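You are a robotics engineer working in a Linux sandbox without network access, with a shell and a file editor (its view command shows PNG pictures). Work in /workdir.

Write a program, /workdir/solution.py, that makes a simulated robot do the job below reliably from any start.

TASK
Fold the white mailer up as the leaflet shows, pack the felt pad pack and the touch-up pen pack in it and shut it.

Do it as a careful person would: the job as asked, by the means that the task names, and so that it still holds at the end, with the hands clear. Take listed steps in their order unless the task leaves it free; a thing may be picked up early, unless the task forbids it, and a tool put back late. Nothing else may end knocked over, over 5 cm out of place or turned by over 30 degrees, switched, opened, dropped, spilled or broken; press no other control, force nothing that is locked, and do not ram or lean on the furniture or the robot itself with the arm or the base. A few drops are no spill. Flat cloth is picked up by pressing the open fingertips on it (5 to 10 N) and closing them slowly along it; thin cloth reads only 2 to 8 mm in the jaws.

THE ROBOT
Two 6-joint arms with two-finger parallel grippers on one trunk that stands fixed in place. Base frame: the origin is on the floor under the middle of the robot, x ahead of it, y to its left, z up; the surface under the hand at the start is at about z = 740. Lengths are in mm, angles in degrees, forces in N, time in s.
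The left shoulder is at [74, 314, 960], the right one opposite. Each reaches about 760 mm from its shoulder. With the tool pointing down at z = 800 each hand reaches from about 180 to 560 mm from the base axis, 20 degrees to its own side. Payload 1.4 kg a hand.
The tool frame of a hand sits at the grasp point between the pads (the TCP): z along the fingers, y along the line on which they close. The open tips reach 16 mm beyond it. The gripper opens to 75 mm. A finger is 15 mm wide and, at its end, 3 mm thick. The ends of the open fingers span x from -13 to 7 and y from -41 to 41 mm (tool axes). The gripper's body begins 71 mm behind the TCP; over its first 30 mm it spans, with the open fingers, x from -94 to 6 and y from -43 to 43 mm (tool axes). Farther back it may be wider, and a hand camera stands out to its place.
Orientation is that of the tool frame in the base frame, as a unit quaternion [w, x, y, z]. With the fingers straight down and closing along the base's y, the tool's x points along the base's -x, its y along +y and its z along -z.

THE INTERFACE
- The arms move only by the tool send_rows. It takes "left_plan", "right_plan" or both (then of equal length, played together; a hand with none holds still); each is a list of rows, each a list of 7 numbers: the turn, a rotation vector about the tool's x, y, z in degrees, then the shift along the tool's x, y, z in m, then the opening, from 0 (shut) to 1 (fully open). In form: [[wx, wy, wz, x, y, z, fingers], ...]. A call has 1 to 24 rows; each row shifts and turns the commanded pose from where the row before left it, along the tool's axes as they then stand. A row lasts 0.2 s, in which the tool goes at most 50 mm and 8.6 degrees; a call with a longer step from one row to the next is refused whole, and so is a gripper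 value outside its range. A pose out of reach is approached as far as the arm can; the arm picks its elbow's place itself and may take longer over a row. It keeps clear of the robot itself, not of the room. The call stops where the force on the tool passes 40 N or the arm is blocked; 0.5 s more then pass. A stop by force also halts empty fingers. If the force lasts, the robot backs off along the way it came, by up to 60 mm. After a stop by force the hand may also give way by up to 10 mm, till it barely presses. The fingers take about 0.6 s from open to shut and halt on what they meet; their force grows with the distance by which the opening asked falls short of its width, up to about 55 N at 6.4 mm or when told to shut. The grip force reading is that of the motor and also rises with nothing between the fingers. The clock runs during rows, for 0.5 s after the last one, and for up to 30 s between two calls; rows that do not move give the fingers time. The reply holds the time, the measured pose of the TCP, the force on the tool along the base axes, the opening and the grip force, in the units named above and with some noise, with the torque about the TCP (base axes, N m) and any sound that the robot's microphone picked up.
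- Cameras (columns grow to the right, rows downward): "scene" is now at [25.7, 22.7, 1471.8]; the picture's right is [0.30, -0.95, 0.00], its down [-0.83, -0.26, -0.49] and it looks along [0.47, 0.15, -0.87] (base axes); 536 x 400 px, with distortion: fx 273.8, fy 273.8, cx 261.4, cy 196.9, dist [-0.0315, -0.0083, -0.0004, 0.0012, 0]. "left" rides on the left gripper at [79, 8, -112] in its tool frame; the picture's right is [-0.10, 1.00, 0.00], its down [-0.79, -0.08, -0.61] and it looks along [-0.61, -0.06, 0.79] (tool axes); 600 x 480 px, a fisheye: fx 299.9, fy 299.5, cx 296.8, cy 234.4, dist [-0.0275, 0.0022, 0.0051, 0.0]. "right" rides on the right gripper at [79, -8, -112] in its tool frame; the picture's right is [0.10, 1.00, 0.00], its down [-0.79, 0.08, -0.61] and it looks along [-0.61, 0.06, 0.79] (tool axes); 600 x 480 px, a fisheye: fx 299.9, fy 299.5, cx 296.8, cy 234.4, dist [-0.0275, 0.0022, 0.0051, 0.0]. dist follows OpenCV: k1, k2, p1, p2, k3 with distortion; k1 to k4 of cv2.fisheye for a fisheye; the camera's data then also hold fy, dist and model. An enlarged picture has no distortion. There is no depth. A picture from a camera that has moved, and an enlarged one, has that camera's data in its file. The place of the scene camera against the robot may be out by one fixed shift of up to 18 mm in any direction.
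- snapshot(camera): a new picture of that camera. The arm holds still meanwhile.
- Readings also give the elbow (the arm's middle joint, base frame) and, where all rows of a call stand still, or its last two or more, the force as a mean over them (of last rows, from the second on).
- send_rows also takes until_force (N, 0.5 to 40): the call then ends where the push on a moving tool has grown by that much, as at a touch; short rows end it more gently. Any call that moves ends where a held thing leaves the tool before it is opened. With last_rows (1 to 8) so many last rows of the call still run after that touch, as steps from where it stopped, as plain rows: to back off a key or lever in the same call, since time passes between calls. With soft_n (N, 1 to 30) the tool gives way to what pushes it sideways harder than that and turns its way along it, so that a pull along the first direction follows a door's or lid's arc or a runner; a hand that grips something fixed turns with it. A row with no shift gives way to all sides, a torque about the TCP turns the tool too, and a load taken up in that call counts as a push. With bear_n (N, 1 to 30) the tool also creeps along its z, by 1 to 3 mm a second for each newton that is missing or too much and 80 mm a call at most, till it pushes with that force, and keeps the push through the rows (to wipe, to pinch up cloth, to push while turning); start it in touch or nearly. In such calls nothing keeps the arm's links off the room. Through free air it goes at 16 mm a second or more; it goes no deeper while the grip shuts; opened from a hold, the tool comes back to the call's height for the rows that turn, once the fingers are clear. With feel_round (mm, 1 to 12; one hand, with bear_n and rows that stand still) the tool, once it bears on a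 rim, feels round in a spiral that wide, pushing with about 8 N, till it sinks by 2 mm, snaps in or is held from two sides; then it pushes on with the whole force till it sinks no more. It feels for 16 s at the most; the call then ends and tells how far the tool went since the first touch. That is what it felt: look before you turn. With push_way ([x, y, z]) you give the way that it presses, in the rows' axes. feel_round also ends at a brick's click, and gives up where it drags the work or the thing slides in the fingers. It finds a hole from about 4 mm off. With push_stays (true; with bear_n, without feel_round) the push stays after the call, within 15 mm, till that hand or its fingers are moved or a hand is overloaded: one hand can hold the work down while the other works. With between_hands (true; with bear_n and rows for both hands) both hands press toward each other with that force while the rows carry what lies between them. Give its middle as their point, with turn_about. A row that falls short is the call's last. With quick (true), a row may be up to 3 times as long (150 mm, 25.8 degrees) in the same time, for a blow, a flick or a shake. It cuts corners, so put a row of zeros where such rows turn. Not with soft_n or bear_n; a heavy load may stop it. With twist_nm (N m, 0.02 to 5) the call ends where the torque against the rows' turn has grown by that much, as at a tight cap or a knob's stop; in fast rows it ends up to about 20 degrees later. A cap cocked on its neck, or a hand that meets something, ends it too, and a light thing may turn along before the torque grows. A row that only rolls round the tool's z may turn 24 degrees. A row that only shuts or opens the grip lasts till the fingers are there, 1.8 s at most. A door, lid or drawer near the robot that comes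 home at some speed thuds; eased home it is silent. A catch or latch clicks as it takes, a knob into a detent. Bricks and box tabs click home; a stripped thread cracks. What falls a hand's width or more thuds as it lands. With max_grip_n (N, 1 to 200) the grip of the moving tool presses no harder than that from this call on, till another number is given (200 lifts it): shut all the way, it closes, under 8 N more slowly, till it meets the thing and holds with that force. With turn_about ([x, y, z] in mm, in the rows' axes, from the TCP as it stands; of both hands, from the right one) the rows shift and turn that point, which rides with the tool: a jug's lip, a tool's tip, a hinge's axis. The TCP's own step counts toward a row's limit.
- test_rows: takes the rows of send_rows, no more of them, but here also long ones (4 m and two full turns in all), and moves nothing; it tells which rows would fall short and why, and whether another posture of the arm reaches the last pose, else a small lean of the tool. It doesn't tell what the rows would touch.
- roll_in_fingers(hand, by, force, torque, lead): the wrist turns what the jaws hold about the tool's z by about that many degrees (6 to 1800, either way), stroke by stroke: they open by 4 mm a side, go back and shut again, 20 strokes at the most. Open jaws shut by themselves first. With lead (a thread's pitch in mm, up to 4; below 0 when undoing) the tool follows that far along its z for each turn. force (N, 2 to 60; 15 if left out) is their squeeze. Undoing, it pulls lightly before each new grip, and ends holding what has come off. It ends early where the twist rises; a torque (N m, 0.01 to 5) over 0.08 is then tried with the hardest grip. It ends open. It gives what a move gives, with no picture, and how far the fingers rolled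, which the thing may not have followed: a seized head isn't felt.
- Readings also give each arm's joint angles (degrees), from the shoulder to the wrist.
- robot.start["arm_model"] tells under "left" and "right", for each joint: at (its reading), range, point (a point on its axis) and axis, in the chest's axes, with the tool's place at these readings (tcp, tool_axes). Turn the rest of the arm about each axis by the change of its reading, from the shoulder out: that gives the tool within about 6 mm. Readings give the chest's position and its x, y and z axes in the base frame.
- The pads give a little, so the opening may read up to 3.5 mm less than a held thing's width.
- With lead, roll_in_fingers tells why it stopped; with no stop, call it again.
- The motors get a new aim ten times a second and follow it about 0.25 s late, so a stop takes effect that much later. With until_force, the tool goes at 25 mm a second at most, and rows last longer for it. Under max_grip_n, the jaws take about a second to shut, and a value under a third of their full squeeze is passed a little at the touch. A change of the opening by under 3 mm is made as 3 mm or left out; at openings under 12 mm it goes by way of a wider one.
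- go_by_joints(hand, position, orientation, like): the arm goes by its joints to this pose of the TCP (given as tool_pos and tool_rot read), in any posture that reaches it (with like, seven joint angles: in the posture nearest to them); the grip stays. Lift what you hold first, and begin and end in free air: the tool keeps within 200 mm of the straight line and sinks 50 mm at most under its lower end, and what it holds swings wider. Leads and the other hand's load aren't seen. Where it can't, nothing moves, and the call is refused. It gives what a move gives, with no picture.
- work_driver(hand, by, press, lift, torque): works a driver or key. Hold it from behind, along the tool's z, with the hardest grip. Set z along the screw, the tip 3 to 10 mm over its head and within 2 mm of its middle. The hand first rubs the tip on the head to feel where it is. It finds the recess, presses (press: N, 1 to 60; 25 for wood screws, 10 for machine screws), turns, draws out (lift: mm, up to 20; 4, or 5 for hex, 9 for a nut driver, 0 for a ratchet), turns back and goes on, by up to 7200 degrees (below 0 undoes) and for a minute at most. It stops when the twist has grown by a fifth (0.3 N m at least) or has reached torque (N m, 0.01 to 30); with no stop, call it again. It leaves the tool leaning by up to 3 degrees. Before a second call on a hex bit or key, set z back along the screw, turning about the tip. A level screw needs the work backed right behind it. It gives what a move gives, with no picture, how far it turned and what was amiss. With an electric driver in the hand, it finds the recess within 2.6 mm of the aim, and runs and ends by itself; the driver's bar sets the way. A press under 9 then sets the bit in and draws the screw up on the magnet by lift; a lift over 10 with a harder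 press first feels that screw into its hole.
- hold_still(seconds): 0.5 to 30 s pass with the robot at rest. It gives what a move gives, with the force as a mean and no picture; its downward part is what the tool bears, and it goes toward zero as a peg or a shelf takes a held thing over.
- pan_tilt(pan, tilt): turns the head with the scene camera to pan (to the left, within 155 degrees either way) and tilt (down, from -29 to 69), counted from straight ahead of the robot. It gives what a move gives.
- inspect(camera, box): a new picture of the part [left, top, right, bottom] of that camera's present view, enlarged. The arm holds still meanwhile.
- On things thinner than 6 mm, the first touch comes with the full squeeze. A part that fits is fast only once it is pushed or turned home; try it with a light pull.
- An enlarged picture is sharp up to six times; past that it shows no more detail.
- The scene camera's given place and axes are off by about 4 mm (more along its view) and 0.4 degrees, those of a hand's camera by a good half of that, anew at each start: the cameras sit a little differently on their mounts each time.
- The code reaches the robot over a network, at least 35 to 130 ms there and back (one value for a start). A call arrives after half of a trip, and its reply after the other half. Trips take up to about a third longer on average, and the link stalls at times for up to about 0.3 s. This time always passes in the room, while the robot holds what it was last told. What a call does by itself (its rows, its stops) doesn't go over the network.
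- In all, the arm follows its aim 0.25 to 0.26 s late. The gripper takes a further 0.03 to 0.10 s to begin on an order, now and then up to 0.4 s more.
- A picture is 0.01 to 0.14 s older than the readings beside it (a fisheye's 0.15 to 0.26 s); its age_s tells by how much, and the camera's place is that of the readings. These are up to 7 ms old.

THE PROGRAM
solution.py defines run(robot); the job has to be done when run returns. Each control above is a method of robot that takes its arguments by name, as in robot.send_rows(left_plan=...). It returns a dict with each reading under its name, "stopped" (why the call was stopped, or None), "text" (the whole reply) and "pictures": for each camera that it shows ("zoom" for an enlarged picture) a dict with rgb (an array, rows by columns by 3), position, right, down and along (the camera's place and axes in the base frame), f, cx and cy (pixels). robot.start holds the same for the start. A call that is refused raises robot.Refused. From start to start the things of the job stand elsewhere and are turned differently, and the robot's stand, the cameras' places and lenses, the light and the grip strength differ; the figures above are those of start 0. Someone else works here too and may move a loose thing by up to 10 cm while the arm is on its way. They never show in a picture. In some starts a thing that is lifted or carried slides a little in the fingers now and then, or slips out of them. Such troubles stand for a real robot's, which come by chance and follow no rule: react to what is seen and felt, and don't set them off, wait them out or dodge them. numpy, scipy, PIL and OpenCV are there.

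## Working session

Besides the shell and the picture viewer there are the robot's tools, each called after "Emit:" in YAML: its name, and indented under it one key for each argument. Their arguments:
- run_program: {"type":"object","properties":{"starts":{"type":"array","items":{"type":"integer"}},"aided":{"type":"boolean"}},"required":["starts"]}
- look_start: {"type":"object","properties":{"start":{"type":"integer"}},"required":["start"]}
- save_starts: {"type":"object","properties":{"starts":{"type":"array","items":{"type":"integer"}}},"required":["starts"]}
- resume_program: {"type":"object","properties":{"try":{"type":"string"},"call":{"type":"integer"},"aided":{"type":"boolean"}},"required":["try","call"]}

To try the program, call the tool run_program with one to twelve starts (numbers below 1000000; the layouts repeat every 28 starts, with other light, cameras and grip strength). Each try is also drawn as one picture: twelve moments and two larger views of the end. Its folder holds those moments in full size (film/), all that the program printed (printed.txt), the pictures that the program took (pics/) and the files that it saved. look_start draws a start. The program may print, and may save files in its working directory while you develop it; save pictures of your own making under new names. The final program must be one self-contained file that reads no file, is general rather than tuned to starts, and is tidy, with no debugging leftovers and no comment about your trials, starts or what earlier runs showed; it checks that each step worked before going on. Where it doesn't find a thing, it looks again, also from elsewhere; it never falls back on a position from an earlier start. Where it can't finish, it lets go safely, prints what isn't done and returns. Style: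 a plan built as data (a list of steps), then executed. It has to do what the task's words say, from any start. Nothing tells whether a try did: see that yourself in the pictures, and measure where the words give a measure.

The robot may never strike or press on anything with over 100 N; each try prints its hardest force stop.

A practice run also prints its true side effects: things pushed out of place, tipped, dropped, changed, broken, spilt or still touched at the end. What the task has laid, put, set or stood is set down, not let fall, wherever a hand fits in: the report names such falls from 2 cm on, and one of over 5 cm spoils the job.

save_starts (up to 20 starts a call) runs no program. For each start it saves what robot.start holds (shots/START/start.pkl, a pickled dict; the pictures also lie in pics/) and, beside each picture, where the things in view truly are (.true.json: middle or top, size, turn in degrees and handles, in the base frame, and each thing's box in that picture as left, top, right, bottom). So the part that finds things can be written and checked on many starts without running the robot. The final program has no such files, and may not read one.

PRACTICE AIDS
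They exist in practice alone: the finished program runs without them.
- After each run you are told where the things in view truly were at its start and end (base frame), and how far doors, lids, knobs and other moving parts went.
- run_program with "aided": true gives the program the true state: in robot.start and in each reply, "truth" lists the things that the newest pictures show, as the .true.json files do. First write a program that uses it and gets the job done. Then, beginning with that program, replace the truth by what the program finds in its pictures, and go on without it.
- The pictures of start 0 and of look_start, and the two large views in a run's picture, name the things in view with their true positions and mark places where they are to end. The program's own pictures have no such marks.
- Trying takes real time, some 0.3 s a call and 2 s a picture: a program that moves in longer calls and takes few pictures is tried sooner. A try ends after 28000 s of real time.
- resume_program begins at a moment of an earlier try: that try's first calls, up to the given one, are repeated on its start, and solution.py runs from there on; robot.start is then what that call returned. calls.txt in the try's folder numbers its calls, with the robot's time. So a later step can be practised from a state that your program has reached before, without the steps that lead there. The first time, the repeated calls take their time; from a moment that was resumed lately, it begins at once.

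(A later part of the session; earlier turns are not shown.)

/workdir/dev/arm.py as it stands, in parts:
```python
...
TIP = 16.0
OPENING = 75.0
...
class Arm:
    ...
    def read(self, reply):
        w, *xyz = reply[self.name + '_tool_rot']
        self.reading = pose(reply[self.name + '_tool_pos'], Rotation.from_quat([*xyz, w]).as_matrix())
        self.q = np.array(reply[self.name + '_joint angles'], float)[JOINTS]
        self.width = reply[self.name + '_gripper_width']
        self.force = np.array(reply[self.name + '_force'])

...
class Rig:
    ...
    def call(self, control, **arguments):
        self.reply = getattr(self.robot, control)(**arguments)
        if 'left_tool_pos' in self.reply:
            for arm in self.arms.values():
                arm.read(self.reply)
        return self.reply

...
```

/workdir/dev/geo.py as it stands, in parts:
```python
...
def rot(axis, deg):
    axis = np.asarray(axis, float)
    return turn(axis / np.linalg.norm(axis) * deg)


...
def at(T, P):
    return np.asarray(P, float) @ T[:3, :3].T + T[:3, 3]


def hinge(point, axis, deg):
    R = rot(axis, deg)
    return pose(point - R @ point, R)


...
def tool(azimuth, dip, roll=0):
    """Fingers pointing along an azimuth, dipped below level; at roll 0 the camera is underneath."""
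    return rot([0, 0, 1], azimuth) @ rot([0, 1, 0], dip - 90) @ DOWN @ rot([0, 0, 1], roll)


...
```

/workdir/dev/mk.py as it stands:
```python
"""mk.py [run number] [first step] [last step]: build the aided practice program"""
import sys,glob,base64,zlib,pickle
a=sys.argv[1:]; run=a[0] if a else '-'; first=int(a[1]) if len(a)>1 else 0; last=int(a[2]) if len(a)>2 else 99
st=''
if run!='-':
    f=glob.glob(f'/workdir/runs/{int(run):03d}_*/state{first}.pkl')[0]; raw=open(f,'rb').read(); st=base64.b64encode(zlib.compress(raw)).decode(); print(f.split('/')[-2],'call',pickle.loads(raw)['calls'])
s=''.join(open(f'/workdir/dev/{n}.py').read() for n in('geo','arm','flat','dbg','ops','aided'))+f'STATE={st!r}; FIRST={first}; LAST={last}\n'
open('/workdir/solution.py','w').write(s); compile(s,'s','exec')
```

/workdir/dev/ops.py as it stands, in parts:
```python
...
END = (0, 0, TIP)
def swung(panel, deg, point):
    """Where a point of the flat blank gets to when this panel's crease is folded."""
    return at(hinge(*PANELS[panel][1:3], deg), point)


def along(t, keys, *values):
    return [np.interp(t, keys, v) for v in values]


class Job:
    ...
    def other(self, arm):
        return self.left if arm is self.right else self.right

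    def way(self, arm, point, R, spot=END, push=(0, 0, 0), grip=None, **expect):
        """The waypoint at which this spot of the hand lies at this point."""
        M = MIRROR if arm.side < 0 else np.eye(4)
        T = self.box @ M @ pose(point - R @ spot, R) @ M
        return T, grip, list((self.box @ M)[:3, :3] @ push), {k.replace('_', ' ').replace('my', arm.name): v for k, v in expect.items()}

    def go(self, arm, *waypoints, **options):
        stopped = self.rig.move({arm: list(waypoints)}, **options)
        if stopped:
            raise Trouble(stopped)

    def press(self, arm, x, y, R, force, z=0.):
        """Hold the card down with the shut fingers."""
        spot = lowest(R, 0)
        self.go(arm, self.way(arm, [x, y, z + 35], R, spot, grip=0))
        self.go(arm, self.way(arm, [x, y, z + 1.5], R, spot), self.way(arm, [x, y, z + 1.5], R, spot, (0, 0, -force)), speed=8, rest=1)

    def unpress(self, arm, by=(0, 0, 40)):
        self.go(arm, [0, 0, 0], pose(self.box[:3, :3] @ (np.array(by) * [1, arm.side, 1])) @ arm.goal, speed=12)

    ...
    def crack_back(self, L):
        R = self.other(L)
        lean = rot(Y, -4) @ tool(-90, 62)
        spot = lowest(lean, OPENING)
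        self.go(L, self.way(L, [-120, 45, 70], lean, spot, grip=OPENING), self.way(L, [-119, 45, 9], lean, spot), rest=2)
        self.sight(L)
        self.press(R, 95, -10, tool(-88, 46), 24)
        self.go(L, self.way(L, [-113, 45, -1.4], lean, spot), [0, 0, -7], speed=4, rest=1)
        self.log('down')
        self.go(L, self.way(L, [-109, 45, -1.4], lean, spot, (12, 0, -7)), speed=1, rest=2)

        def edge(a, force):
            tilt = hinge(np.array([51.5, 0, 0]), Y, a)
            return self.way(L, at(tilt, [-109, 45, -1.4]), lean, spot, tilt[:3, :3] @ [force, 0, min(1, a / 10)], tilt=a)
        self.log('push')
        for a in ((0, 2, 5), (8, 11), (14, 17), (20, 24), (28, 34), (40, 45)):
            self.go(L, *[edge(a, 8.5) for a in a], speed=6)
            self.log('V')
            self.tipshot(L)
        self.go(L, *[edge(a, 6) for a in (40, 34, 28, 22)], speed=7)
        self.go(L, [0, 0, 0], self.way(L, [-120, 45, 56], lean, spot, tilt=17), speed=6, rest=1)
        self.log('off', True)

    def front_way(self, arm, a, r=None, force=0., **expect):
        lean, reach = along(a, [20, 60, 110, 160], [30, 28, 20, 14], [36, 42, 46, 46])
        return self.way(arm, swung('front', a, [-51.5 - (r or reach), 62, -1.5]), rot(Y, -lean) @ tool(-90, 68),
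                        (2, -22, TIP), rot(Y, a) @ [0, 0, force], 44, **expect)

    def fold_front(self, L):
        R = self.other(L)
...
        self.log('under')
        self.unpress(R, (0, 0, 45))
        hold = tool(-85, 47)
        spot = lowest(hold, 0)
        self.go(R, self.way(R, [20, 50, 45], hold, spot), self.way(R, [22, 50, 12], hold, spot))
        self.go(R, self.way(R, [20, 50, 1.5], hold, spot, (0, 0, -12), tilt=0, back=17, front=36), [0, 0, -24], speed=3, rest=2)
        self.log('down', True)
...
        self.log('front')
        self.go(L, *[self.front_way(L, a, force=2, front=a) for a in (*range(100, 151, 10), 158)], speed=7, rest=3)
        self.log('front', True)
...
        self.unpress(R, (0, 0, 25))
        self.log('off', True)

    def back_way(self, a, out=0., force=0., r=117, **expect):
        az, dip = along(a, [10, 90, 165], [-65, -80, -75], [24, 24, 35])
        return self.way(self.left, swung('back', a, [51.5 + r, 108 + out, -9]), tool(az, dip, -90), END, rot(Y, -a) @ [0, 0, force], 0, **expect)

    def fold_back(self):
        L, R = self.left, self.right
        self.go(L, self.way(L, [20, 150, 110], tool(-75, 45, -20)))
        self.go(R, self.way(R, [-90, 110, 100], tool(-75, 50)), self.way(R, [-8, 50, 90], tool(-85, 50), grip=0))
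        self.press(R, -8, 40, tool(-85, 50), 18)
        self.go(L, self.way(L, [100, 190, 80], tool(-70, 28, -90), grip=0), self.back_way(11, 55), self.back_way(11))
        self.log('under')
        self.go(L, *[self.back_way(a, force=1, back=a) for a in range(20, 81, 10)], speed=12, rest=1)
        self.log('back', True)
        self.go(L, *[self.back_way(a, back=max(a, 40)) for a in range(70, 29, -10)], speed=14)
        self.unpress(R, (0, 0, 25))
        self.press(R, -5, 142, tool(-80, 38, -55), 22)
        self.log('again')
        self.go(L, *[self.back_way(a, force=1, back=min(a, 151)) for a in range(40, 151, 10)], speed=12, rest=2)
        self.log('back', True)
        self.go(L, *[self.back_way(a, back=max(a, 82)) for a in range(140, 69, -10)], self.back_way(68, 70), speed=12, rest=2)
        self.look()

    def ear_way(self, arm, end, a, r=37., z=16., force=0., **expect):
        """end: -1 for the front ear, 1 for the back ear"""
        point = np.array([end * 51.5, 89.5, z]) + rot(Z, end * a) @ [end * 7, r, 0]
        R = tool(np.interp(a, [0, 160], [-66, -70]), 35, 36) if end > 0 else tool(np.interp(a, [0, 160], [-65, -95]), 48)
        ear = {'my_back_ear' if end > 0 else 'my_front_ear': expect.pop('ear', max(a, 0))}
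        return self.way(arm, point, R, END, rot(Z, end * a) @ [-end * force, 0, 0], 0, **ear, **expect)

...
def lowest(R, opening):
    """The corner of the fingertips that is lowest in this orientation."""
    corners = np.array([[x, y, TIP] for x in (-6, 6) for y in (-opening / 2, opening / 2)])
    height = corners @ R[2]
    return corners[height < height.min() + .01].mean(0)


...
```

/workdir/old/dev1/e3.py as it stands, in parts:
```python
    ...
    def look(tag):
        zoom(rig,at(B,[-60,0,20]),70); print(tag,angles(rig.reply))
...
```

```bash
cd /workdir/runs/035_start6; python3 - <<'E'
import glob,cv2,numpy as np
ims=[]
for run in('034','035'):
    fs=sorted(glob.glob(f'/workdir/runs/{run}_start6/pics/*zoom*.png'))[:5]
    ims.append(np.hstack([cv2.resize(cv2.convertScaleAbs(cv2.imread(f)[170:330,240:400],alpha=1.4),(280,280),interpolation=cv2.INTER_CUBIC) for f in fs]))
cv2.imwrite('/tmp/m.png',np.vstack(ims))
E
grep -n -B3 -A22 "def run" ../../old/e16.py | head -60; grep -l "51.5" ../../old/*.py
```

```text
1:def run(robot):
2-    rig=Rig(robot); L,R=rig.left,rig.right; B=true_box(robot.start); t0=time.time()
3-    calibrate(rig,B)
4-    Rb=B[:3,:3]; yaw=np.degrees(np.arctan2(Rb[1,1],Rb[0,1])); K='front wall'
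5-    def look(tag):
6-        zoom(rig,at(B,[0,-20,20]),65); print(tag,brief(rig.reply))
7-    RR=tool(yaw+90,48,0); oR=(6,0,16); X=-60
8-    def arc(a,r,off=0,y=-51.5):
9-        a=np.radians(a); return at(B,[X,y-r*np.cos(a)-off*np.sin(a),r*np.sin(a)-off*np.cos(a)])
10-    rig.move({R:[pose(at(B,[150,0,120]),RR),(tip(at(B,[60,-20,30]),RR,oR),0),tip(at(B,[60,-20,1.5]),RR,oR),[0,0,-25]]},rest=2)
11-    V=((65,7),(88,4),(88,7),(65,10),(88,10))
12-    for dip,f in V:
13-        RL=rot(Rb[:,0],3.5)@tool(yaw-90,dip,0); o=lowest(RL,75); F=Rb@[0,f,0]
14-        rig.move({L:[(tip(at(B,[X,-122,40]),RL,o),75),tip(at(B,[X,-119,8]),RL,o)]},rest=2); settle(rig); sight(rig,L,B,quiet=True)
15-        rig.move({L:[tip(at(B,[X,-116,-1.4]),RL,o),[0,0,-2.5]]},speed=4,rest=1)
16-        rig.move({L:[tip(at(B,[X,-112.4,-1.4]),RL,o),list(F+[0,0,-2.5])]},speed=2,rest=2); handzoom(rig,L,o); s=f'{dip} {f} {at(inv(B)@L.now,o)} {L.force}'
17-        for h in (2,5,8):
18-            rig.move({L:[(tip(at(B,[X,-112.4,-1.4+h]),RL,o),list(F))]},speed=2,rest=2); s+=f' | {at(inv(B)@L.now,o)} {L.force[2]:.1f} {brief(rig.reply)}'
19-        print(s)
20-        if (dip,f)==V[-1]: break
21-        rig.move({L:[tip(at(B,[X,-112.4,0]),RL,o),[0,0,0],tip(at(B,[X,-122,5]),RL,o)]},speed=3); zoom(rig,at(B,[0,-20,20]),65); B=true_box(rig.reply); Rb=B[:3,:3]
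22-    for aa in ((15,20),(25,30),(35,40),(45,50,55)):
23-        rig.move({L:[(tip(arc(a,58)-Rb@[0,3,1.4+a*.15],RL,o),list(F*min(1,(75-a)/45))) for a in aa]},speed=4,rest=2); print('   ',aa,at(inv(B)@L.now,o),L.force,brief(rig.reply))
../../old/cal1.py
../../old/e13.py
../../old/e15.py
../../old/e16.py
../../old/e5.py
../../old/e8.py
../../old/e9.py
```

View /tmp/m.png

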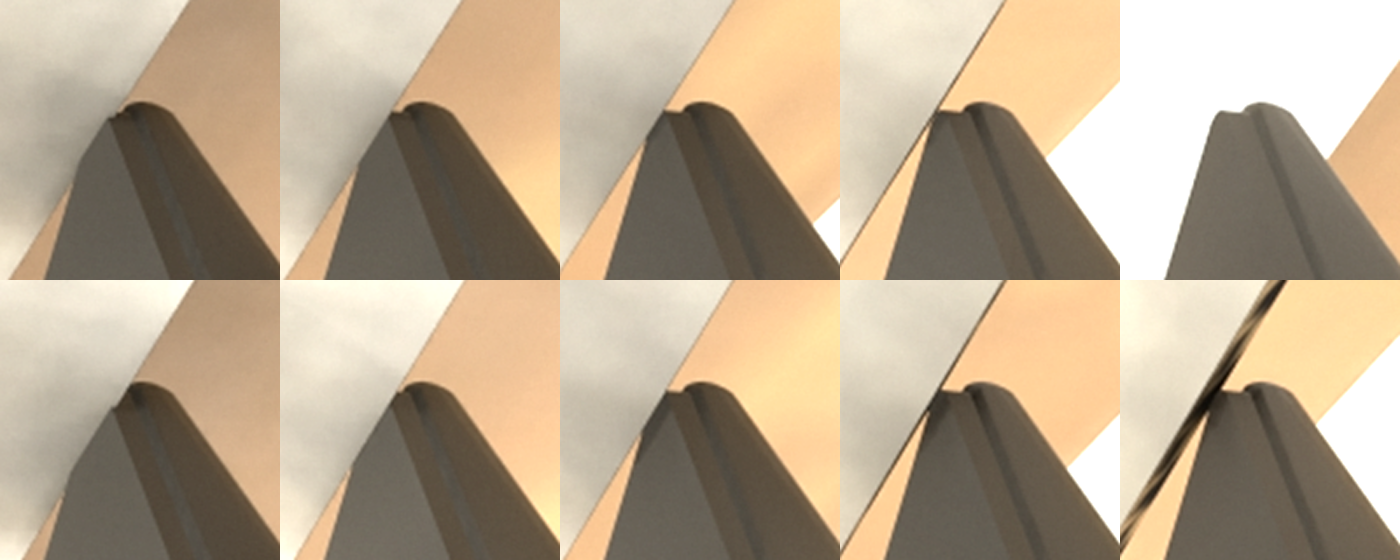

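```bash
cd /workdir/old; for f in e9 e13 e15; do echo "--- $f"; sed -n '1,40p' $f.py | cut -c1-260; done | head -90; grep -n "164\|161" f*.py e*.py | cut -c1-200 | head
```

```text
--- e9
def run(robot):
    rig=Rig(robot); L,R=rig.left,rig.right; B=true_box(robot.start); t0=time.time()
    calibrate(rig,B)
    Rb=B[:3,:3]; yaw=np.degrees(np.arctan2(Rb[1,1],Rb[0,1]))
    def look(tag):
        zoom(rig,at(B,[0,-30,20]),55); print(tag,brief(rig.reply),truth(rig.reply)['white mailer']['centre'])
    RR=tool(yaw+90,55,0)
    RL=rot(Rb[:,0],12)@tool(yaw-90,65,0); o=lowest(RL,75); print(o)
    X=-55
    def arc(a,r,off=0):
        a=np.radians(a); return at(B,[X,-51.5-r*np.cos(a)-off*np.sin(a),r*np.sin(a)-off*np.cos(a)])
    rig.move({R:[pose(at(B,[150,0,120]),RR)],L:[(tip(at(B,[X,-120,90]),RL,o),75),tip(at(B,[X,-119,8]),RL,o)]},rest=2); settle(rig); sight(rig,L,B)
    rig.move({R:[(tip(at(B,[65,0,30]),RR,(6,0,16)),0),tip(at(B,[65,0,1.5]),RR,(6,0,16)),[0,0,-14]]},rest=2)
    print('hold',at(inv(B)@R.now,(6,0,16)),R.force)
    look('x'); B=true_box(rig.reply)
    rig.move({L:[tip(at(B,[X,-117,-1.4]),RL,o),[0,0,-1]]},speed=4,rest=1); print('table',at(inv(B)@L.now,o),L.force)
    F=Rb@[0,4,0]
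    rig.move({L:[tip(at(B,[X,-112.4,-1.4]),RL,o),list(F+[0,0,-1])]},speed=2,rest=1); 
    print(at(inv(B)@L.now,o),L.force)
    for a in (5,10,20,30,45,60):
        rig.move({L:[(tip(arc(a,60)-[0,0,1.4+a*.15],RL,o),list(F*max(0,1-a/40)))]},speed=3); print('   ',a,at(inv(B)@L.now,o),L.force,brief(rig.reply))
    look('60')
    rig.move({L:[tip(at(B,[X,-115,35]),RL,o)]},speed=6,rest=2); look('off')
    rig.call('hold_still',seconds=5); print(brief(rig.reply))
    if truth(rig.reply)['front wall']['now']<5: return
    for top in (75,90,105,120,140,160):
        now=truth(rig.reply)['front wall']['now']
        a0=max(now-25,15)
        if top==105: rig.move({L:[tip(arc(a0,80,6),RL,o)]}); RL=tool(yaw-70,55,0); o=(6,0,16)
        rig.move({L:[(tip(arc(a0,75,6),RL,o),75 if top<100 else 0),tip(arc(a0,45,6),RL,o)]},speed=10)
        rig.move({L:[tip(arc(a,45,4),RL,o) for a in np.arange(a0,top+1,5)]},speed=5,rest=2); look(f'top {top} {L.force}')
        rig.move({L:[tip(arc(a,45,4),RL,o) for a in np.arange(top,max(top-65,19),-5)]},speed=5,rest=2); print('  off',brief(rig.reply))
        rig.call('hold_still',seconds=8); print('  later',brief(rig.reply))
--- e13
def run(robot):
    rig=Rig(robot); L,R=rig.left,rig.right; B=true_box(robot.start); t0=time.time()
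    calibrate(rig,B)
    Rb=B[:3,:3]; yaw=np.degrees(np.arctan2(Rb[1,1],Rb[0,1])); K='front wall'
    def look(tag):
        zoom(rig,at(B,[0,0,20]),75); print(tag,brief(rig.reply),truth(rig.reply)['white mailer']['centre'])
    RR=tool(yaw+90,50,0); oR=(6,0,16)
    RL=rot(Rb[:,0],4)@tool(yaw-90,70,0); o=lowest(RL,75); X=-45; F=Rb@[0,8,0]
    def arc(a,r,off=0,y=-51.5):
        a=np.radians(a); return at(B,[X,y-r*np.cos(a)-off*np.sin(a),r*np.sin(a)-off*np.cos(a)])
    rig.move({R:[pose(at(B,[150,80,120]),RR)],L:[(tip(at(B,[X,-120,90]),RL,o),75),tip(at(B,[X,-119,8]),RL,o)]},rest=2); settle(rig); sight(rig,L,B)
    rig.move({R:[(tip(at(B,[-20,95,30]),RR,oR),0),tip(at(B,[-20,95,1.5]),RR,oR),[0,0,-24]]},rest=2)
    rig.move({L:[tip(at(B,[X,-116,-1.4]),RL,o),[0,0,-2.5]]},speed=4,rest=1)
    rig.move({L:[tip(at(B,[X,-112.4,-1.4]),RL,o),list(F+[0,0,-2.5])],R:[None,list(-F/2+[0,0,-24])]},speed=2,rest=2); look(f'{at(inv(B)@L.now,o)} {L.force}')
    def V(a): return (tip(arc(a,161,0,51.5)-Rb@[0,3,1.4],RL,o),list(Rb@rot([1,0,0],-a)@[0,8,min(2,a/6)]))
    for aa in ((2,5,10),(15,20),(25,30),(35,38),(32,),(26,)):
        rig.move({L:[V(a) for a in aa]},speed=4,rest=2); print('   ',at(inv(B)@L.now,o),L.force,brief(rig.reply))
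    rig.move({L:[[0,0,0],pose(-Rb[:,1]*15)@L.goal],R:[[0,0,-24]]},speed=6,rest=2); look('off')
    th=truth(rig.reply).get('back wall',{'now':0})['now']
    if th<5: return
    RL=rot(Rb[:,0],50)@tool(yaw-90,50,0); o=np.array([6,-37.5,16])
    rig.move({R:[[0,0,0],tip(at(B,[40,95,60]),RR,oR)],L:[tip(at(B,[X,-125,50]),RL,o),tip(at(B,[X,-122,8]),RL,o),tip(arc(12,42),RL,o)]},rest=2); look('under')
    def fl(a,off): 
        a=np.radians(a); return at(B,[55,51.5-65*np.cos(a)+off*np.sin(a),65*np.sin(a)+off*np.cos(a)])
    rig.move({R:[tip(fl(th,25),RR,oR)]+[tip(fl(a,1.5),RR,oR) for a in np.linspace(th,0,5)]+[[0,0,-25]]},speed=6,rest=2); look('down')
    B=true_box(rig.reply); Rb=B[:3,:3]
    for top in (30,50,70,90,105,120,140):
        now=max(truth(rig.reply)[K]['now']-10,12)
        def P(a): return tip(arc(a,42,1.5),rot(Rb[:,0],np.interp(a,[25,100],[50,10]))@tool(yaw-90,50,0),o)
        rig.move({L:[P(a) for a in np.arange(now,top,8)]+[P(top)]},speed=5)
        e=servo(rig,L,P(top),o,n=3,limit=12); look(f'top {top} {L.force} {e}')
        rig.move({L:[[0,0,0],*[P(a) for a in np.linspace(top,max(top-70,8),8)]]},speed=4,rest=2); s='  off '+brief(rig.reply)
        rig.call('hold_still',seconds=5); print(s,' later',brief(rig.reply))
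--- e15
def run(robot):
    rig=Rig(robot); L,R=rig.left,rig.right; B=true_box(robot.start); t0=time.time()
    calibrate(rig,B)
    Rb=B[:3,:3]; yaw=np.degrees(np.arctan2(Rb[1,1],Rb[0,1])); K='front wall'
    def look(tag):
        zoom(rig,at(B,[0,-20,20]),65); print(tag,brief(rig.reply))
    RR=tool(yaw+90,50,0); oR=(6,0,16)
    RL=rot(Rb[:,0],4)@tool(yaw-90,65,0); o=lowest(RL,75); X=-50; F=Rb@[0,4,0]
    def arc(a,r,off=0,y=-51.5):
        a=np.radians(a); return at(B,[X,y-r*np.cos(a)-off*np.sin(a),r*np.sin(a)-off*np.cos(a)])
    rig.move({R:[pose(at(B,[150,0,120]),RR)],L:[(tip(at(B,[X,-120,90]),RL,o),75),tip(at(B,[X,-119,8]),RL,o)]},rest=2); settle(rig); sight(rig,L,B)
    rig.move({R:[(tip(at(B,[60,20,30]),RR,oR),0),tip(at(B,[60,20,1.5]),RR,oR),[0,0,-12]]},rest=2)
    rig.move({L:[tip(at(B,[X,-116,-1.4]),RL,o),[0,0,-2.5]]},speed=4,rest=1)
    rig.move({L:[tip(at(B,[X,-112.4,-1.4]),RL,o),list(F+[0,0,-2.5])]},speed=2,rest=2); look('pushed')
    for aa in ((5,10,15,20),(25,30,35,40),(45,50,55)):
        rig.move({L:[(tip(arc(a,58)-Rb@[0,3,1.4+a*.15],RL,o),list(F*min(1,(55-a)/25))) for a in aa]},speed=4,rest=2); print('   ',aa,at(inv(B)@L.now,o),L.force,brief(rig.reply))
    rig.move({L:[tip(at(B,[X,-116,12]),RL,o)]},speed=3,rest=2); look('off')
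    if truth(rig.reply)[K]['now']<10: return
    o=o*[1,0,1]+[0,-37.5,0]
    def P(a): return tip(at(B,[X,-53-58*np.cos(np.radians(a)),20 if a<50 else 35]) if a<90 else arc(a,40,1.5),RL,o)
    for top in (70,90,105,120,135):
e13.py:15:    def V(a): return (tip(arc(a,161,0,51.5)-Rb@[0,3,1.4],RL,o),list(Rb@rot([1,0,0],-a)@[0,8,min(2,a/6)]))
```

```bash
cd /workdir/dev; python3 - <<'E'
s=open('ops.py').read()
i=s.index("        self.log('down')\n"); j=s.index("    def front_way(")
s=s[:i]+'''        self.go(L, self.way(L, [-109, 45, -1.4], lean, spot, (12, 0, -7)), speed=1, rest=1)

        def edge(a, radius, force, lean=lean, **expect):
            tilt = hinge(np.array([51.5, 0, 0]), Y, a)
            return self.way(L, at(tilt, [51.5 - radius, 45, -1.4]), lean, lowest(lean, OPENING), tilt[:3, :3] @ [force, 0, min(1, a / 10)],
                            tilt=expect.get('tilt', a))
        self.go(L, *[edge(a, 160.5, 8.5) for a in (0, 2, 5, 10, 16, 22, 27)], speed=7)
        self.log('V')
        self.go(L, *[edge(a, 160.5, 6) for a in (20, 12)], edge(9, 172, 0, tilt=5), speed=7)
        self.log('off')
        ramp = rot(Y, -28) @ tool(-90, 66)
        self.go(L, edge(3, 178, 0, ramp, tilt=5), edge(.5, 170, 0, ramp, tilt=5), edge(.5, 151, 0, ramp, tilt=6), speed=6)
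        self.log('in')
        self.go(L, *[edge(a, 149, 0, ramp, tilt=a + 5) for a in range(5, 46, 8)], speed=8, rest=2)
        self.log('V', True)
        self.go(L, *[edge(a, 149, 0, ramp, tilt=max(17, a + 5)) for a in range(37, 4, -8)], speed=9)
        self.log('off', True)

'''+s[j:]
s=s.replace("self.go(L, self.front_way(L, 14, 62), self.front_way(L, 20), speed=10)","self.go(L, self.front_way(L, 20), speed=10)")
s=s.replace("""        self.unpress(R, (0, 0, 25))
        self.log('off', True)
""","""        self.log('off', True)
""")
s=s.replace("""        self.go(L, self.way(L, [20, 150, 110], tool(-75, 45, -20)))
        self.go(R, self.way(R, [-90, 110, 100], tool(-75, 50)), self.way(R, [-8, 50, 90], tool(-85, 50), grip=0))
        self.press(R, -8, 40, tool(-85, 50), 18)
        self.go(L, self.way""","""        self.go(R, self.way(R, [-80, 100, 95], tool(-80, 50)), self.way(R, [-5, 70, 80], tool(-82, 48), grip=0))
        self.press(R, -5, 48, tool(-82, 48), 18)
        self.unpress(L, (0, 20, 60))
        self.go(L, self.way(L, [40, 170, 110], tool(-75, 45, -30)), self.way""")
open('ops.py','w').write(s)
E
python3 dry.py 0 2 450 -18 7; python3 mk.py 33 0 3
```

```text
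0 crack_back ['right'] row 28
   line 73 rows 120-138: Rtip+/front:-3@121 
   line 75 rows 139-153: Rfinger+/front:6@151 
1 fold_front ['right'] row 153
   line 85 rows 154-156: Rfinger+/front:2@156 Rfinger+/right front ear:6@156 
   line 91 rows 173-181: Rfinger+/front:-1@174 
   line 93 rows 182-194: Rfinger+/front:5@182 
   line 95 rows 195-210: Lfinger-/front:6@206 Lcarriage-/left front ear:6@202 
   line 97 rows 211-233: Lfinger-/front:6@211 Lcarriage-/left front ear:6@215 
2 fold_back [] row 233
   line 109 rows 269-294: Ltip-/left wing:-5@294 
   line 111 rows 295-309: Ltip-/left wing:-7@295 
   line 113 rows 310-319: Ltip-/left wing:-7@314 
   line 117 rows 348-373: Ltip-/left wing:-7@352 
   line 119 rows 374-397: Ltip+/left wing:-3@385 
rows 397
033_start6 call 19
```

Emit:
resume_program:
  try: "033_start6"
  call: 19
  aided: true

```text
start 6: the program ran to its end; ended at 116 s after 42 calls; force stops 0; side effects: ck box right side is still touched; picture: runs/036_start6/film.png
truly, at the start (base frame, mm): white mailer middle [450.0, -18.0, 741.0], turned -83.0 degrees; felt pad pack middle [523.0, -311.0, 748.0], turned -80.0 degrees; white mailer inside top [454.0, -18.0, 743.0], turned -83.0 degrees; touch-up pen pack middle [541.0, 303.0, 748.0], turned -81.0 degrees; white mailer right front ear middle [385.0, -139.0, 741.0], turned to -0.0 degrees (shut 90.0, open 0.0); white mailer front wall middle [370.0, -28.0, 741.0], turned to 0.0 degrees (shut 90.0, open 0.0); white mailer right outer wall middle [464.0, -140.0, 741.0], turned to -0.0 degrees (shut 90.0, open 0.0); white mailer right wall top middle [468.0, -172.0, 741.0], turned to -0.0 degrees (shut 90.0, open 0.0); white mailer right inner wall middle [472.0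, -203.0, 741.0], turned to -0.0 degrees (shut 90.0, open 0.0); white mailer left front ear middle [359.0, 84.0, 741.0], turned to -0.0 degrees (shut 90.0, open 0.0); white mailer right back ear middle [542.0, -121.0, 741.0], turned to 0.0 degrees (shut 90.0, open 0.0); white mailer back wall middle [530.0, -9.0, 741.0], turned to -0.0 degrees (shut 90.0, open 0.0); white mailer left outer wall middle [436.0, 103.0, 741.0], turned to -0.0 degrees (shut 90.0, open 0.0); white mailer left wall top middle [432.0, 135.0, 741.0], turned to -0.0 degrees (shut 90.0, open 0.0); white mailer left back ear middle [516.0, 102.0, 741.0], turned to 0.0 degrees (shut 90.0, open 0.0); white mailer right lid wing middle [621.0, -102.0, 741.0], turned to 0.0 degrees (shut 90.0, open 0.0)
truly, at the end (base frame, mm): white mailer middle [438.0, -22.0, 742.0], turned -74.0 degrees; felt pad pack middle [523.0, -311.0, 748.0], turned -80.0 degrees; white mailer inside top [442.0, -21.0, 743.0], turned -74.0 degrees; touch-up pen pack middle [552.0, 254.0, 748.0], turned -80.0 degrees; white mailer right wall top middle [480.0, -171.0, 742.0], turned to 1.5 degrees (shut 90.0, open 0.0); white mailer right inner wall middle [489.0, -201.0, 742.0], turned to 0.1 degrees (shut 90.0, open 0.0); white mailer right outer wall middle [472.0, -140.0, 741.0], turned to -0.0 degrees (shut 90.0, open 0.0); white mailer right front ear middle [396.0, -151.0, 754.0], turned to 1.3 degrees (shut 90.0, open 0.0); white mailer left lid wing middle [556.0, 117.0, 786.0], turned to 18.5 degrees (shut 90.0, open 0.0); white mailer right back ear middle [543.0, -109.0, 752.0], turned to 1.0 degrees (shut 90.0, open 0.0); white mailer left back ear middle [482.0, 107.0, 751.0], turned to 0.2 degrees (shut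 90.0, open 0.0); white mailer front wall middle [364.0, -43.0, 754.0], turned to 25.3 degrees (shut 90.0, open 0.0); white mailer right lid wing middle [613.0, -80.0, 780.0], turned to 0.1 degrees (shut 90.0, open 0.0); white mailer left inner wall middle [388.0, 158.0, 742.0], turned to 0.1 degrees (shut 90.0, open 0.0); white mailer left wall top middle [397.0, 127.0, 742.0], turned to 0.0 degrees (shut 90.0, open 0.0); white mailer back wall middle [514.0, -1.0, 752.0], turned to 21.0 degrees (shut 90.0, open 0.0)
truly, parts that move: white mailer right front ear turns from 90 (shut) to 0 (open) degrees: -0 at the start, -1.1 to 1.3 on the way, 1.3 at the end; white mailer front wall turns from 90 (shut) to 0 (open) degrees: 0 at the start, 0 to 54.8 on the way, 25.3 at the end; white mailer right outer wall turns from 90 (shut) to 0 (open) degrees: -0 at the start, -0 to 3.2 on the way, -0 at the end; white mailer right wall top turns from 90 (shut) to 0 (open) degrees: -0 at the start, -0.1 to 1.5 on the way, 1.5 at the end; white mailer right inner wall turns from 90 (shut) to 0 (open) degrees: -0 at the start, -0 to 0.1 on the way, 0.1 at the end; white mailer left front ear turns from 90 (shut) to 0 (open) degrees: -0 at the start, -0.6 to 0.8 on the way, 0.7 at the end; white mailer right back ear turns from 90 (shut) to 0 (open) degrees: 0 at the start, 0 to 1 on the way, 1 at the end; white mailer back wall turns from 90 (shut) to 0 (open) degrees: -0 at the start, -0 to 63.6 on the way, 21 at the end
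== 0 crack_back ['right'] call 19
  26 V: back=23 front=6 @455,-19,762 y7 t24 | l[89.8 -8.6 -3.5]F[-2.  3. 24.] r[-51.5 -46.3  74.6]F[-5. -2. -1.]
  27 off: back=5 @451,-19,746 y7 t5 | l[89.7 -8.7 -3.4]F[-3.  5. 24.] r[-79.  -40.5  30.2]F[ 2.  1. -1.]
  28 in: back=5 @451,-19,746 y7 t5 | l[89.7 -8.6 -3.5]F[-2.  4. 25.] r[-67.  -40.4  20.3]F[-2. -1.  0.]
  30 V: back=42 front=5 @465,-17,777 y7 t43 | l[89.8 -8.6 -3.4]F[-1.  4. 24.] r[-24.3 -42.1 124.1]F[-2. -0. -1.]
  32 off: back=16 @453,-19,756 y7 t17 | l[89.7 -8.7 -3.4]F[-2.  3. 25.] r[-63.8 -40.5  32.9]F[0. 0. 1.]
== 1 fold_front ['right'] call 32
  33 under: back=16 @453,-19,756 y7 t16 | l[89.7 -8.7 -3.4]F[-2.  4. 24.] r[-67.8 -59.8  22.5]F[-0.  0.  2.]
  37 down: back=16 front=5 lo=3 @452,-19,752 y7 t12 | l[37.8 49.7  0.6]F[ 4. -0. 18.] r[-69.2 -61.   21.6]F[-1.  0.  0.]
  38 front: back=32 front=7 lo=5 @461,-19,769 y8 t32 | l[40.4 49.3  2.4]F[ 3.  2. 19.] r[-35.2 -62.3  53.2]F[-5. -2. -2.]
  40 front: back=23 front=55 lo=3 ro=3 @461,-21,762 y10 t23 | l[43.8 49.8  0.9]F[ 5. -1. 13.] r[ -6.7 -64.5  20.2]F[-8. -2.  4.]
  42 off: back=17 front=26 @455,-21,742 y11 t0 | l[40.  51.7 -1. ]F[ 3.  2. 18.] r[-62.1 -60.5  89.5]F[ 1.  0. -1.]
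== 2 fold_back [] call 42
  48 under: back=18 front=26 lw=3 @457,-22,741 y10 t0 | l[171.9 110.4  18.3]F[-1.  5.  6.] r[-10.4 -47.9   1.4]F[ 1. -1. 16.]
  50 back: back=64 front=26 lw=34 lid=6 @457,-22,741 y9 t0 | l[ 84.  110.5 108.8]F[ 3.  1. -2.] r[-10.3 -48.    1.4]F[ 1. -2. 19.]
  54 again: back=28 lw=17 @457,-23,742 y9 t0 | l[157.2 108.6  49.7]F[-1.  0.  1.] r[  -2.2 -145.4   -0.9]F[ 3.  0. 19.]
  57 back: front=25 lw=18 @438,-22,742 y16 t0 | l[-48.2 108.9  65.3]F[ 1.  1. -0.] r[  -3.8 -143.6   -0.9]F[ 1. -1. 17.]
  look [438.4 -22.1] front=25 back=21 lw=18
== end call 61
```

```bash
cd /workdir/dev; python3 - <<'E'
s=open('ops.py').read()
i=s.index("    def fold_front("); j=s.index("    def ear_way(")
s=s[:i]+'''    def fold_front(self, L):
        R = self.other(L)
        self.go(L, self.front_way(L, 20), speed=10)
        self.log('under')
        self.unpress(R, (0, 0, 45))
        hold = tool(-85, 48)
        spot = lowest(hold, 0)
        self.go(R, self.way(R, [-12, 40, 55], hold, spot), self.way(R, [-12, 40, 26], hold, spot))
        self.go(R, self.way(R, [-14, 40, 14], hold, spot, (0, 0, -6), tilt=10, front=15), self.way(R, [-15, 40, 1.5], hold, spot, (0, 0, -10), tilt=0, back=21, front=36), [0, 0, -20], speed=4, rest=2)
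        self.log('down', True)
        self.go(L, *[self.front_way(L, a, force=3, front=max(a, 30 + a * .45)) for a in range(30, 91, 10)], speed=7, rest=1)
        self.log('front')
        self.go(L, *[self.front_way(L, a, front=max(a, 45)) for a in range(75, 29, -15)], speed=8)
        self.go(R, [0, 0, 0], self.way(R, [0, 45, 14], hold, spot), self.way(R, [20, 48, 9], hold, spot), self.way(R, [20, 48, 1.5], hold, spot), [0, 0, -22], speed=6, rest=1)
        self.log('again')
        self.go(L, *[self.front_way(L, a, force=2, front=a) for a in (*range(50, 151, 10), 158)], speed=7, rest=3)
        self.log('front', True)
        self.go(L, *[self.front_way(L, a, front=max(a, 85)) for a in range(150, 69, -10)], self.front_way(L, 70, 85), speed=8)
        self.look()

    def back_way(self, a, y, force=0., r=122, **expect):
        az, dip, below = along(a, [10, 90, 165], [-65, -84, -75], [24, 24, 35], [9 + (122 - y) * .8, 8, 8])
        return self.way(self.left, swung('back', a, [51.5 + r, y, -below]), tool(az, dip, -90), END, rot(Y, -a) @ [0, 0, force], 0, **expect)

    def fold_back(self):
        L, R = self.left, self.right
        self.go(R, self.way(R, [-80, 100, 95], tool(-80, 50)), self.way(R, [-5, 70, 80], tool(-82, 48), grip=0))
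        self.press(R, -5, 48, tool(-82, 48), 18)
        self.unpress(L, (0, 20, 60))
        low = tool(-65, 26, -90)
        self.go(L, self.way(L, [40, 170, 110], tool(-75, 45, -30)), self.way(L, [130, 170, 70], low, grip=0), self.way(L, [160, 150, 14], low), self.way(L, [168, 98, 12], low))
        self.log('under')
        self.go(L, *[self.back_way(a, 98, force=1, back=a) for a in range(25, 86, 10)], speed=12, rest=1)
        self.log('back', True)
        self.go(L, *[self.back_way(a, 98, back=max(a, 38)) for a in range(70, 29, -10)], self.back_way(30, 68), speed=14)
        self.unpress(R, (0, 0, 25))
        self.press(R, -5, 142, tool(-80, 38, -55), 22)
        self.log('again')
        self.go(L, *[self.back_way(a, 68, force=1, back=min(a, 151)) for a in range(40, 91, 10)], speed=12)
        self.log('back', True)
        self.go(L, *[self.back_way(a, 68, 1.5, np.interp(a, [100, 140], [122, 55]), back=min(a, 151)) for a in (*range(100, 151, 10), 158)], speed=10, rest=2)
        self.log('back', True)
        self.go(L, *[self.back_way(a, 68, 0, np.interp(a, [100, 140], [100, 55]), back=max(a, 82)) for a in range(140, 69, -10)], self.back_way(64, 170, r=100), speed=12, rest=2)
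        self.look()

'''+s[j:]
s=s.replace("for a in range(5, 46, 8)], speed=8, rest=2)","for a in range(5, 54, 8)], speed=8, rest=2)").replace("tilt=max(17, a + 5)) for a in range(37, 4, -8)]","tilt=max(21, a + 5)) for a in range(45, 12, -8)]")
open('ops.py','w').write(s)
E
python3 dry.py 0 2 450 -18 7; python3 mk.py 33 0 3
```

```text
0 crack_back ['right'] row 28
   line 73 rows 120-141: Rtip+/front:-3@121 
1 fold_front ['right'] row 156
   line 91 rows 178-189: Rfinger+/front:-1@183 
   line 93 rows 190-202: Lcarriage-/left front ear:4@201 Lcarriage-/front:4@201 Rfinger+/front:5@190 
   line 95 rows 203-210: Rtip+/front:-5@208 
   line 98 rows 231-256: Rtip+/front:-3@232 Lfinger-/front:6@252 
   line 100 rows 257-279: Lfinger-/front:6@257 
2 fold_back [] row 279
   line 113 rows 315-340: Lfinger-/left wing:-7@340 
   line 115 rows 341-355: Lfinger-/left wing:-7@341 Rm5/tuck:3@354 
   line 117 rows 356-369: Ltip-/left wing:-5@361 
   line 121 rows 398-415: Lfinger-/left wing:-11@401 
   line 123 rows 416-433: Lfinger+/left wing:-6@416 Ltip+/lid:-3@431 Ltip+/back:-3@431 
   line 125 rows 434-460: Lfinger+/left wing:-6@445 
rows 460
033_start6 call 19
```

Emit:
resume_program:
  try: "033_start6"
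  call: 19
  aided: true

```text
start 6: the program ran to its end; ended at 131 s after 49 calls; force stops 0; side effects: ck box right side is still touched; picture: runs/037_start6/film.png
truly, at the start (base frame, mm): white mailer middle [450.0, -18.0, 741.0], turned -83.0 degrees; felt pad pack middle [523.0, -311.0, 748.0], turned -80.0 degrees; white mailer inside top [454.0, -18.0, 743.0], turned -83.0 degrees; touch-up pen pack middle [541.0, 303.0, 748.0], turned -81.0 degrees; white mailer right front ear middle [385.0, -139.0, 741.0], turned to -0.0 degrees (shut 90.0, open 0.0); white mailer front wall middle [370.0, -28.0, 741.0], turned to 0.0 degrees (shut 90.0, open 0.0); white mailer right outer wall middle [464.0, -140.0, 741.0], turned to -0.0 degrees (shut 90.0, open 0.0); white mailer right wall top middle [468.0, -172.0, 741.0], turned to -0.0 degrees (shut 90.0, open 0.0); white mailer right inner wall middle [472.0, -203.0, 741.0], turned to -0.0 degrees (shut 90.0, open 0.0); white mailer left front ear middle [359.0, 84.0, 741.0], turned to -0.0 degrees (shut 90.0, open 0.0); white mailer right back ear middle [542.0, -121.0, 741.0], turned to 0.0 degrees (shut 90.0, open 0.0); white mailer back wall middle [530.0, -9.0, 741.0], turned to -0.0 degrees (shut 90.0, open 0.0); white mailer left outer wall middle [436.0, 103.0, 741.0], turned to -0.0 degrees (shut 90.0, open 0.0); white mailer left wall top middle [432.0, 135.0, 741.0], turned to -0.0 degrees (shut 90.0, open 0.0); white mailer left back ear middle [516.0, 102.0, 741.0], turned to 0.0 degrees (shut 90.0, open 0.0); white mailer right lid wing middle [621.0, -102.0, 741.0], turned to 0.0 degrees (shut 90.0, open 0.0)
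truly, at the end (base frame, mm): white mailer middle [462.0, -22.0, 741.0], turned -81.0 degrees; felt pad pack middle [523.0, -311.0, 748.0], turned -80.0 degrees; white mailer inside top [466.0, -21.0, 743.0], turned -81.0 degrees; touch-up pen pack middle [541.0, 303.0, 748.0], turned -81.0 degrees; white mailer right wall top middle [487.0, -175.0, 742.0], turned to 1.3 degrees (shut 90.0, open 0.0); white mailer right inner wall middle [492.0, -206.0, 742.0], turned to 0.0 degrees (shut 90.0, open 0.0); white mailer right outer wall middle [482.0, -143.0, 741.0], turned to -0.0 degrees (shut 90.0, open 0.0); white mailer right back ear middle [541.0, -123.0, 767.0], turned to -1.3 degrees (shut 90.0, open 0.0); white mailer right front ear middle [402.0, -146.0, 742.0], turned to 1.2 degrees (shut 90.0, open 0.0); white mailer left lid wing middle [526.0, 93.0, 846.0], turned to 14.3 degrees (shut 90.0, open 0.0); white mailer left back ear middle [504.0, 99.0, 767.0], turned to -1.3 degrees (shut 90.0, open 0.0); white mailer left inner wall middle [432.0, 162.0, 742.0], turned to -0.1 degrees (shut 90.0, open 0.0); white mailer right lid wing middle [564.0, -109.0, 844.0], turned to 0.1 degrees (shut 90.0, open 0.0); white mailer left wall top middle [437.0, 131.0, 742.0], turned to -0.0 degrees (shut 90.0, open 0.0); white mailer left outer wall middle [442.0, 99.0, 742.0], turned to 0.0 degrees (shut 90.0, open 0.0); white mailer back wall middle [522.0, -12.0, 769.0], turned to 70.7 degrees (shut 90.0, open 0.0)
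truly, parts that move: white mailer right front ear turns from 90 (shut) to 0 (open) degrees: -0 at the start, -0 to 1.2 on the way, 1.2 at the end; white mailer front wall turns from 90 (shut) to 0 (open) degrees: 0 at the start, 0 to 6 on the way, 0 at the end; white mailer right outer wall turns from 90 (shut) to 0 (open) degrees: -0 at the start, -0 to 1.2 on the way, -0 at the end; white mailer right wall top turns from 90 (shut) to 0 (open) degrees: -0 at the start, -0 to 1.3 on the way, 1.3 at the end; white mailer right inner wall turns from 90 (shut) to 0 (open) degrees: -0 at the start, -0 to -0 on the way, 0 at the end; white mailer left front ear turns from 90 (shut) to 0 (open) degrees: -0 at the start, -0 to 1.3 on the way, 1.3 at the end; white mailer right back ear turns from 90 (shut) to 0 (open) degrees: 0 at the start, -6.7 to 0.1 on the way, -1.3 at the end; white mailer back wall turns from 90 (shut) to 0 (open) degrees: -0 at the start, -0 to 139.8 on the way, 70.7 at the end
== 0 crack_back ['right'] call 19
  26 V: back=23 front=6 @455,-18,763 y7 t24 | l[88.7 -8.6 -3.5]F[-2.  4. 24.] r[-52.2 -45.7  74.7]F[-6. -2. -1.]
  27 off: back=6 @451,-19,747 y7 t6 | l[88.6 -8.6 -3.5]F[-2.  3. 25.] r[-78.3 -41.   30.2]F[ 2.  1. -0.]
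  28 in: back=6 @451,-19,747 y7 t6 | l[88.7 -8.6 -3.5]F[-1.  3. 24.] r[-66.6 -40.8  19.8]F[-3. -2.  5.]
  30 V: back=50 front=5 @469,-16,782 y7 t51 | l[88.7 -8.6 -3.4]F[-1.  2. 25.] r[ -9.3 -42.2 138.1]F[-3. -1. -1.]
  32 off: back=20 @454,-18,760 y7 t20 | l[88.7 -8.7 -3.4]F[-2.  3. 25.] r[-58.3 -39.6  54.9]F[ 0. -0.  2.]
== 1 fold_front ['right'] call 32
  33 under: back=17 @453,-18,757 y7 t17 | l[88.7 -8.7 -3.4]F[-2.  3. 24.] r[-66.7 -59.7  23.7]F[-0. -1.  3.]
  37 down: back=17 @460,-17,741 y13 t0 | l[-14.5  40.1   1.2]F[-1.  2. 22.] r[-69.2 -61.4  21.8]F[ 0.  1. -0.]
  38 front: back=17 @460,-17,741 y13 t0 | l[-14.4  40.    1.4]F[-1.  4. 21.] r[-20.1 -60.3  61.3]F[-1.  0.  0.]
  40 again: back=17 @460,-17,741 y13 t0 | l[17.  47.1  0.3]F[-2.  3. 23.] r[-66.1 -60.9  29.3]F[0. 0. 0.]
  43 front: back=17 @460,-17,741 y13 t0 | l[16.5 46.6  0.2]F[-2.  1. 22.] r[ 12.1 -62.3  23.6]F[-1. -0. -0.]
  look [460. -17.] back=17
== 2 fold_back [] call 47
  53 under: back=18 @462,-18,741 y11 t0 | l[171.  100.4  11.1]F[-2.  2.  2.] r[ -8.9 -46.7   1.7]F[ 1. -2. 17.]
  55 back: back=74 lw=33 lid=6 @464,-19,741 y10 t0 | l[ 75.8 101.  115.4]F[ 4.  2. -2.] r[ -8.6 -47.3   1.6]F[ 1. -2. 18.]
  59 again: back=29 lw=17 @463,-22,742 y9 t0 | l[177.5  68.8  27. ]F[-1.  0.  1.] r[  -2.  -144.4   -1.1]F[ 3. -1. 19.]
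  61 back: back=87 lw=15 lid=6 @463,-22,742 y9 t0 | l[ 64.4  69.3 119.8]F[ 4.  1. -0.] r[  -2.2 -144.3   -1.1]F[ 1. -1. 19.]
  63 back: back=140 lbe=-6 lw=14 lid=5 rbe=-7 @462,-22,741 y9 t0 | l[12.9 63.6 42.2]F[2. 2. 6.] r[  -2.2 -144.3   -1.2]F[ 2. -1. 19.]
  look [462.  -21.8] back=71 lw=14
== end call 68
```

```bash
cd /workdir/dev; python3 - <<'E'
s=open('ops.py').read()
i=s.index("        ramp = rot(Y, -28)"); j=s.index("    def back_way(")
s=s[:i]+'''
        def ramp(a, radius, opening=56, **expect):
            lean = rot(Y, -30) @ tool(-90, 66)
            return self.way(L, at(hinge(np.array([51.5, 0, 0]), Y, a), [51.5 - radius, 55, -1.5]), lean, (6, -opening / 2, TIP), grip=opening, **expect)
        self.go(L, ramp(3, 178), ramp(.5, 170), ramp(.5, 153, tilt=6), speed=6)
        self.log('in')
        self.go(L, *[ramp(a, *along(a, [5, 30, 58], [151, 148, 139], [56, 44, 16]), tilt=a + (60 - a) / 10) for a in (*range(5, 54, 8), 58)], speed=8, rest=2)
        self.log('V', True)

    def pinch_way(self, arm, a, tilt=0., push=(0, 0, 0), **expect):
        """The front wall in the jaws, at a degrees to the table, with the floor tilted about the back crease."""
        crease = at(hinge(np.array([51.5, 0, 0]), Y, tilt), [-51.5, 55, 0])
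        return self.way(arm, crease + rot(Y, a) @ [-36, 0, 0], rot(Y, a - 90) @ tool(-90, 66), (6, 0, TIP), push, 0, tilt=tilt, front=a - tilt, **expect)

    def front_way(self, arm, a, r=44, force=0., **expect):
        lean = np.interp(a, [60, 160], [25, 12])
        return self.way(arm, swung('front', a, [-51.5 - r, 62, -1.5]), rot(Y, -lean) @ tool(-90, 68),
                        (2, -20, TIP), rot(Y, a) @ [0, 0, force], 40, **expect)

    def fold_front(self, L):
        R = self.other(L)
        self.go(L, self.pinch_way(L, 59, 59), speed=4, rest=4)
        self.log('pinch')
        self.unpress(R, (0, 20, 30))
        self.go(R, self.way(R, [70, 110, 110], tool(-85, 48)))
        self.go(L, *[self.pinch_way(L, 60, tilt, (0, 0, -2), back=25) for tilt in range(50, -1, -10)], speed=9, rest=1)
        self.log('down', True)
        self.go(L, *[self.pinch_way(L, a, 0, (0, 0, -3)) for a in (70, 80, 90)], speed=6, rest=1)
        self.log('up')
        self.press(R, 20, 48, tool(-85, 48), 20)
        self.go(L, self.front_way(L, 90, 40), speed=5)
        self.log('open')
        self.go(L, *[self.front_way(L, a, force=2, front=a) for a in range(100, 141, 10)], speed=7, rest=2)
        self.log('front')
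        self.go(L, self.front_way(L, 148, force=5), speed=7, rest=3)
        self.log('front')
        self.go(L, self.front_way(L, 155, force=9), speed=7, rest=3)
        self.log('front', True)
        self.rig.call('hold_still', seconds=20)
        self.log('front')
        self.go(L, *[self.front_way(L, a, front=max(a, 85)) for a in range(150, 59, -10)], self.front_way(L, 60, 85), speed=8)
        self.look()

'''+s[j:]
s=s.replace("""        self.log('back', True)
        self.go(L, *[self.back_way(a, 68, 0,""","""        self.log('back', True)
        self.go(L, self.back_way(158, 68, 6, 48), rest=2)
        self.log('back')
        self.rig.call('hold_still', seconds=30)
        self.log('back')
        self.go(L, *[self.back_way(a, 68, 0,""").replace("[100, 140], [122, 55]","[100, 140], [122, 48]")
open('ops.py','w').write(s)
E
python3 dry.py 0 2 450 -18 7; python3 mk.py 33 0 3
```

```text
0 crack_back ['right'] row 28
1 fold_front ['right'] row 142
   line 106 rows 221-224: Rtip+/front:-3@221 
   line 110 rows 225-250: Lfinger-/front:6@226 
2 fold_back [] row 250
   line 123 rows 285-310: Lfinger-/left wing:-3@310 
   line 125 rows 311-325: Lfinger-/left wing:-6@312 Rm5/tuck:3@324 
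   line 127 rows 326-339: Ltip-/left wing:-5@331 
   line 131 rows 368-385: Lfinger-/left wing:-11@371 
   line 133 rows 386-403: Lfinger+/left wing:-6@386 Ltip+/back:-3@401 
   line 135 rows 404-406: Ltip+/back:-3@404 Lfinger+/left wing:4@404 
   line 139 rows 407-433: Lfinger+/left wing:-6@418 
rows 433
033_start6 call 19
```

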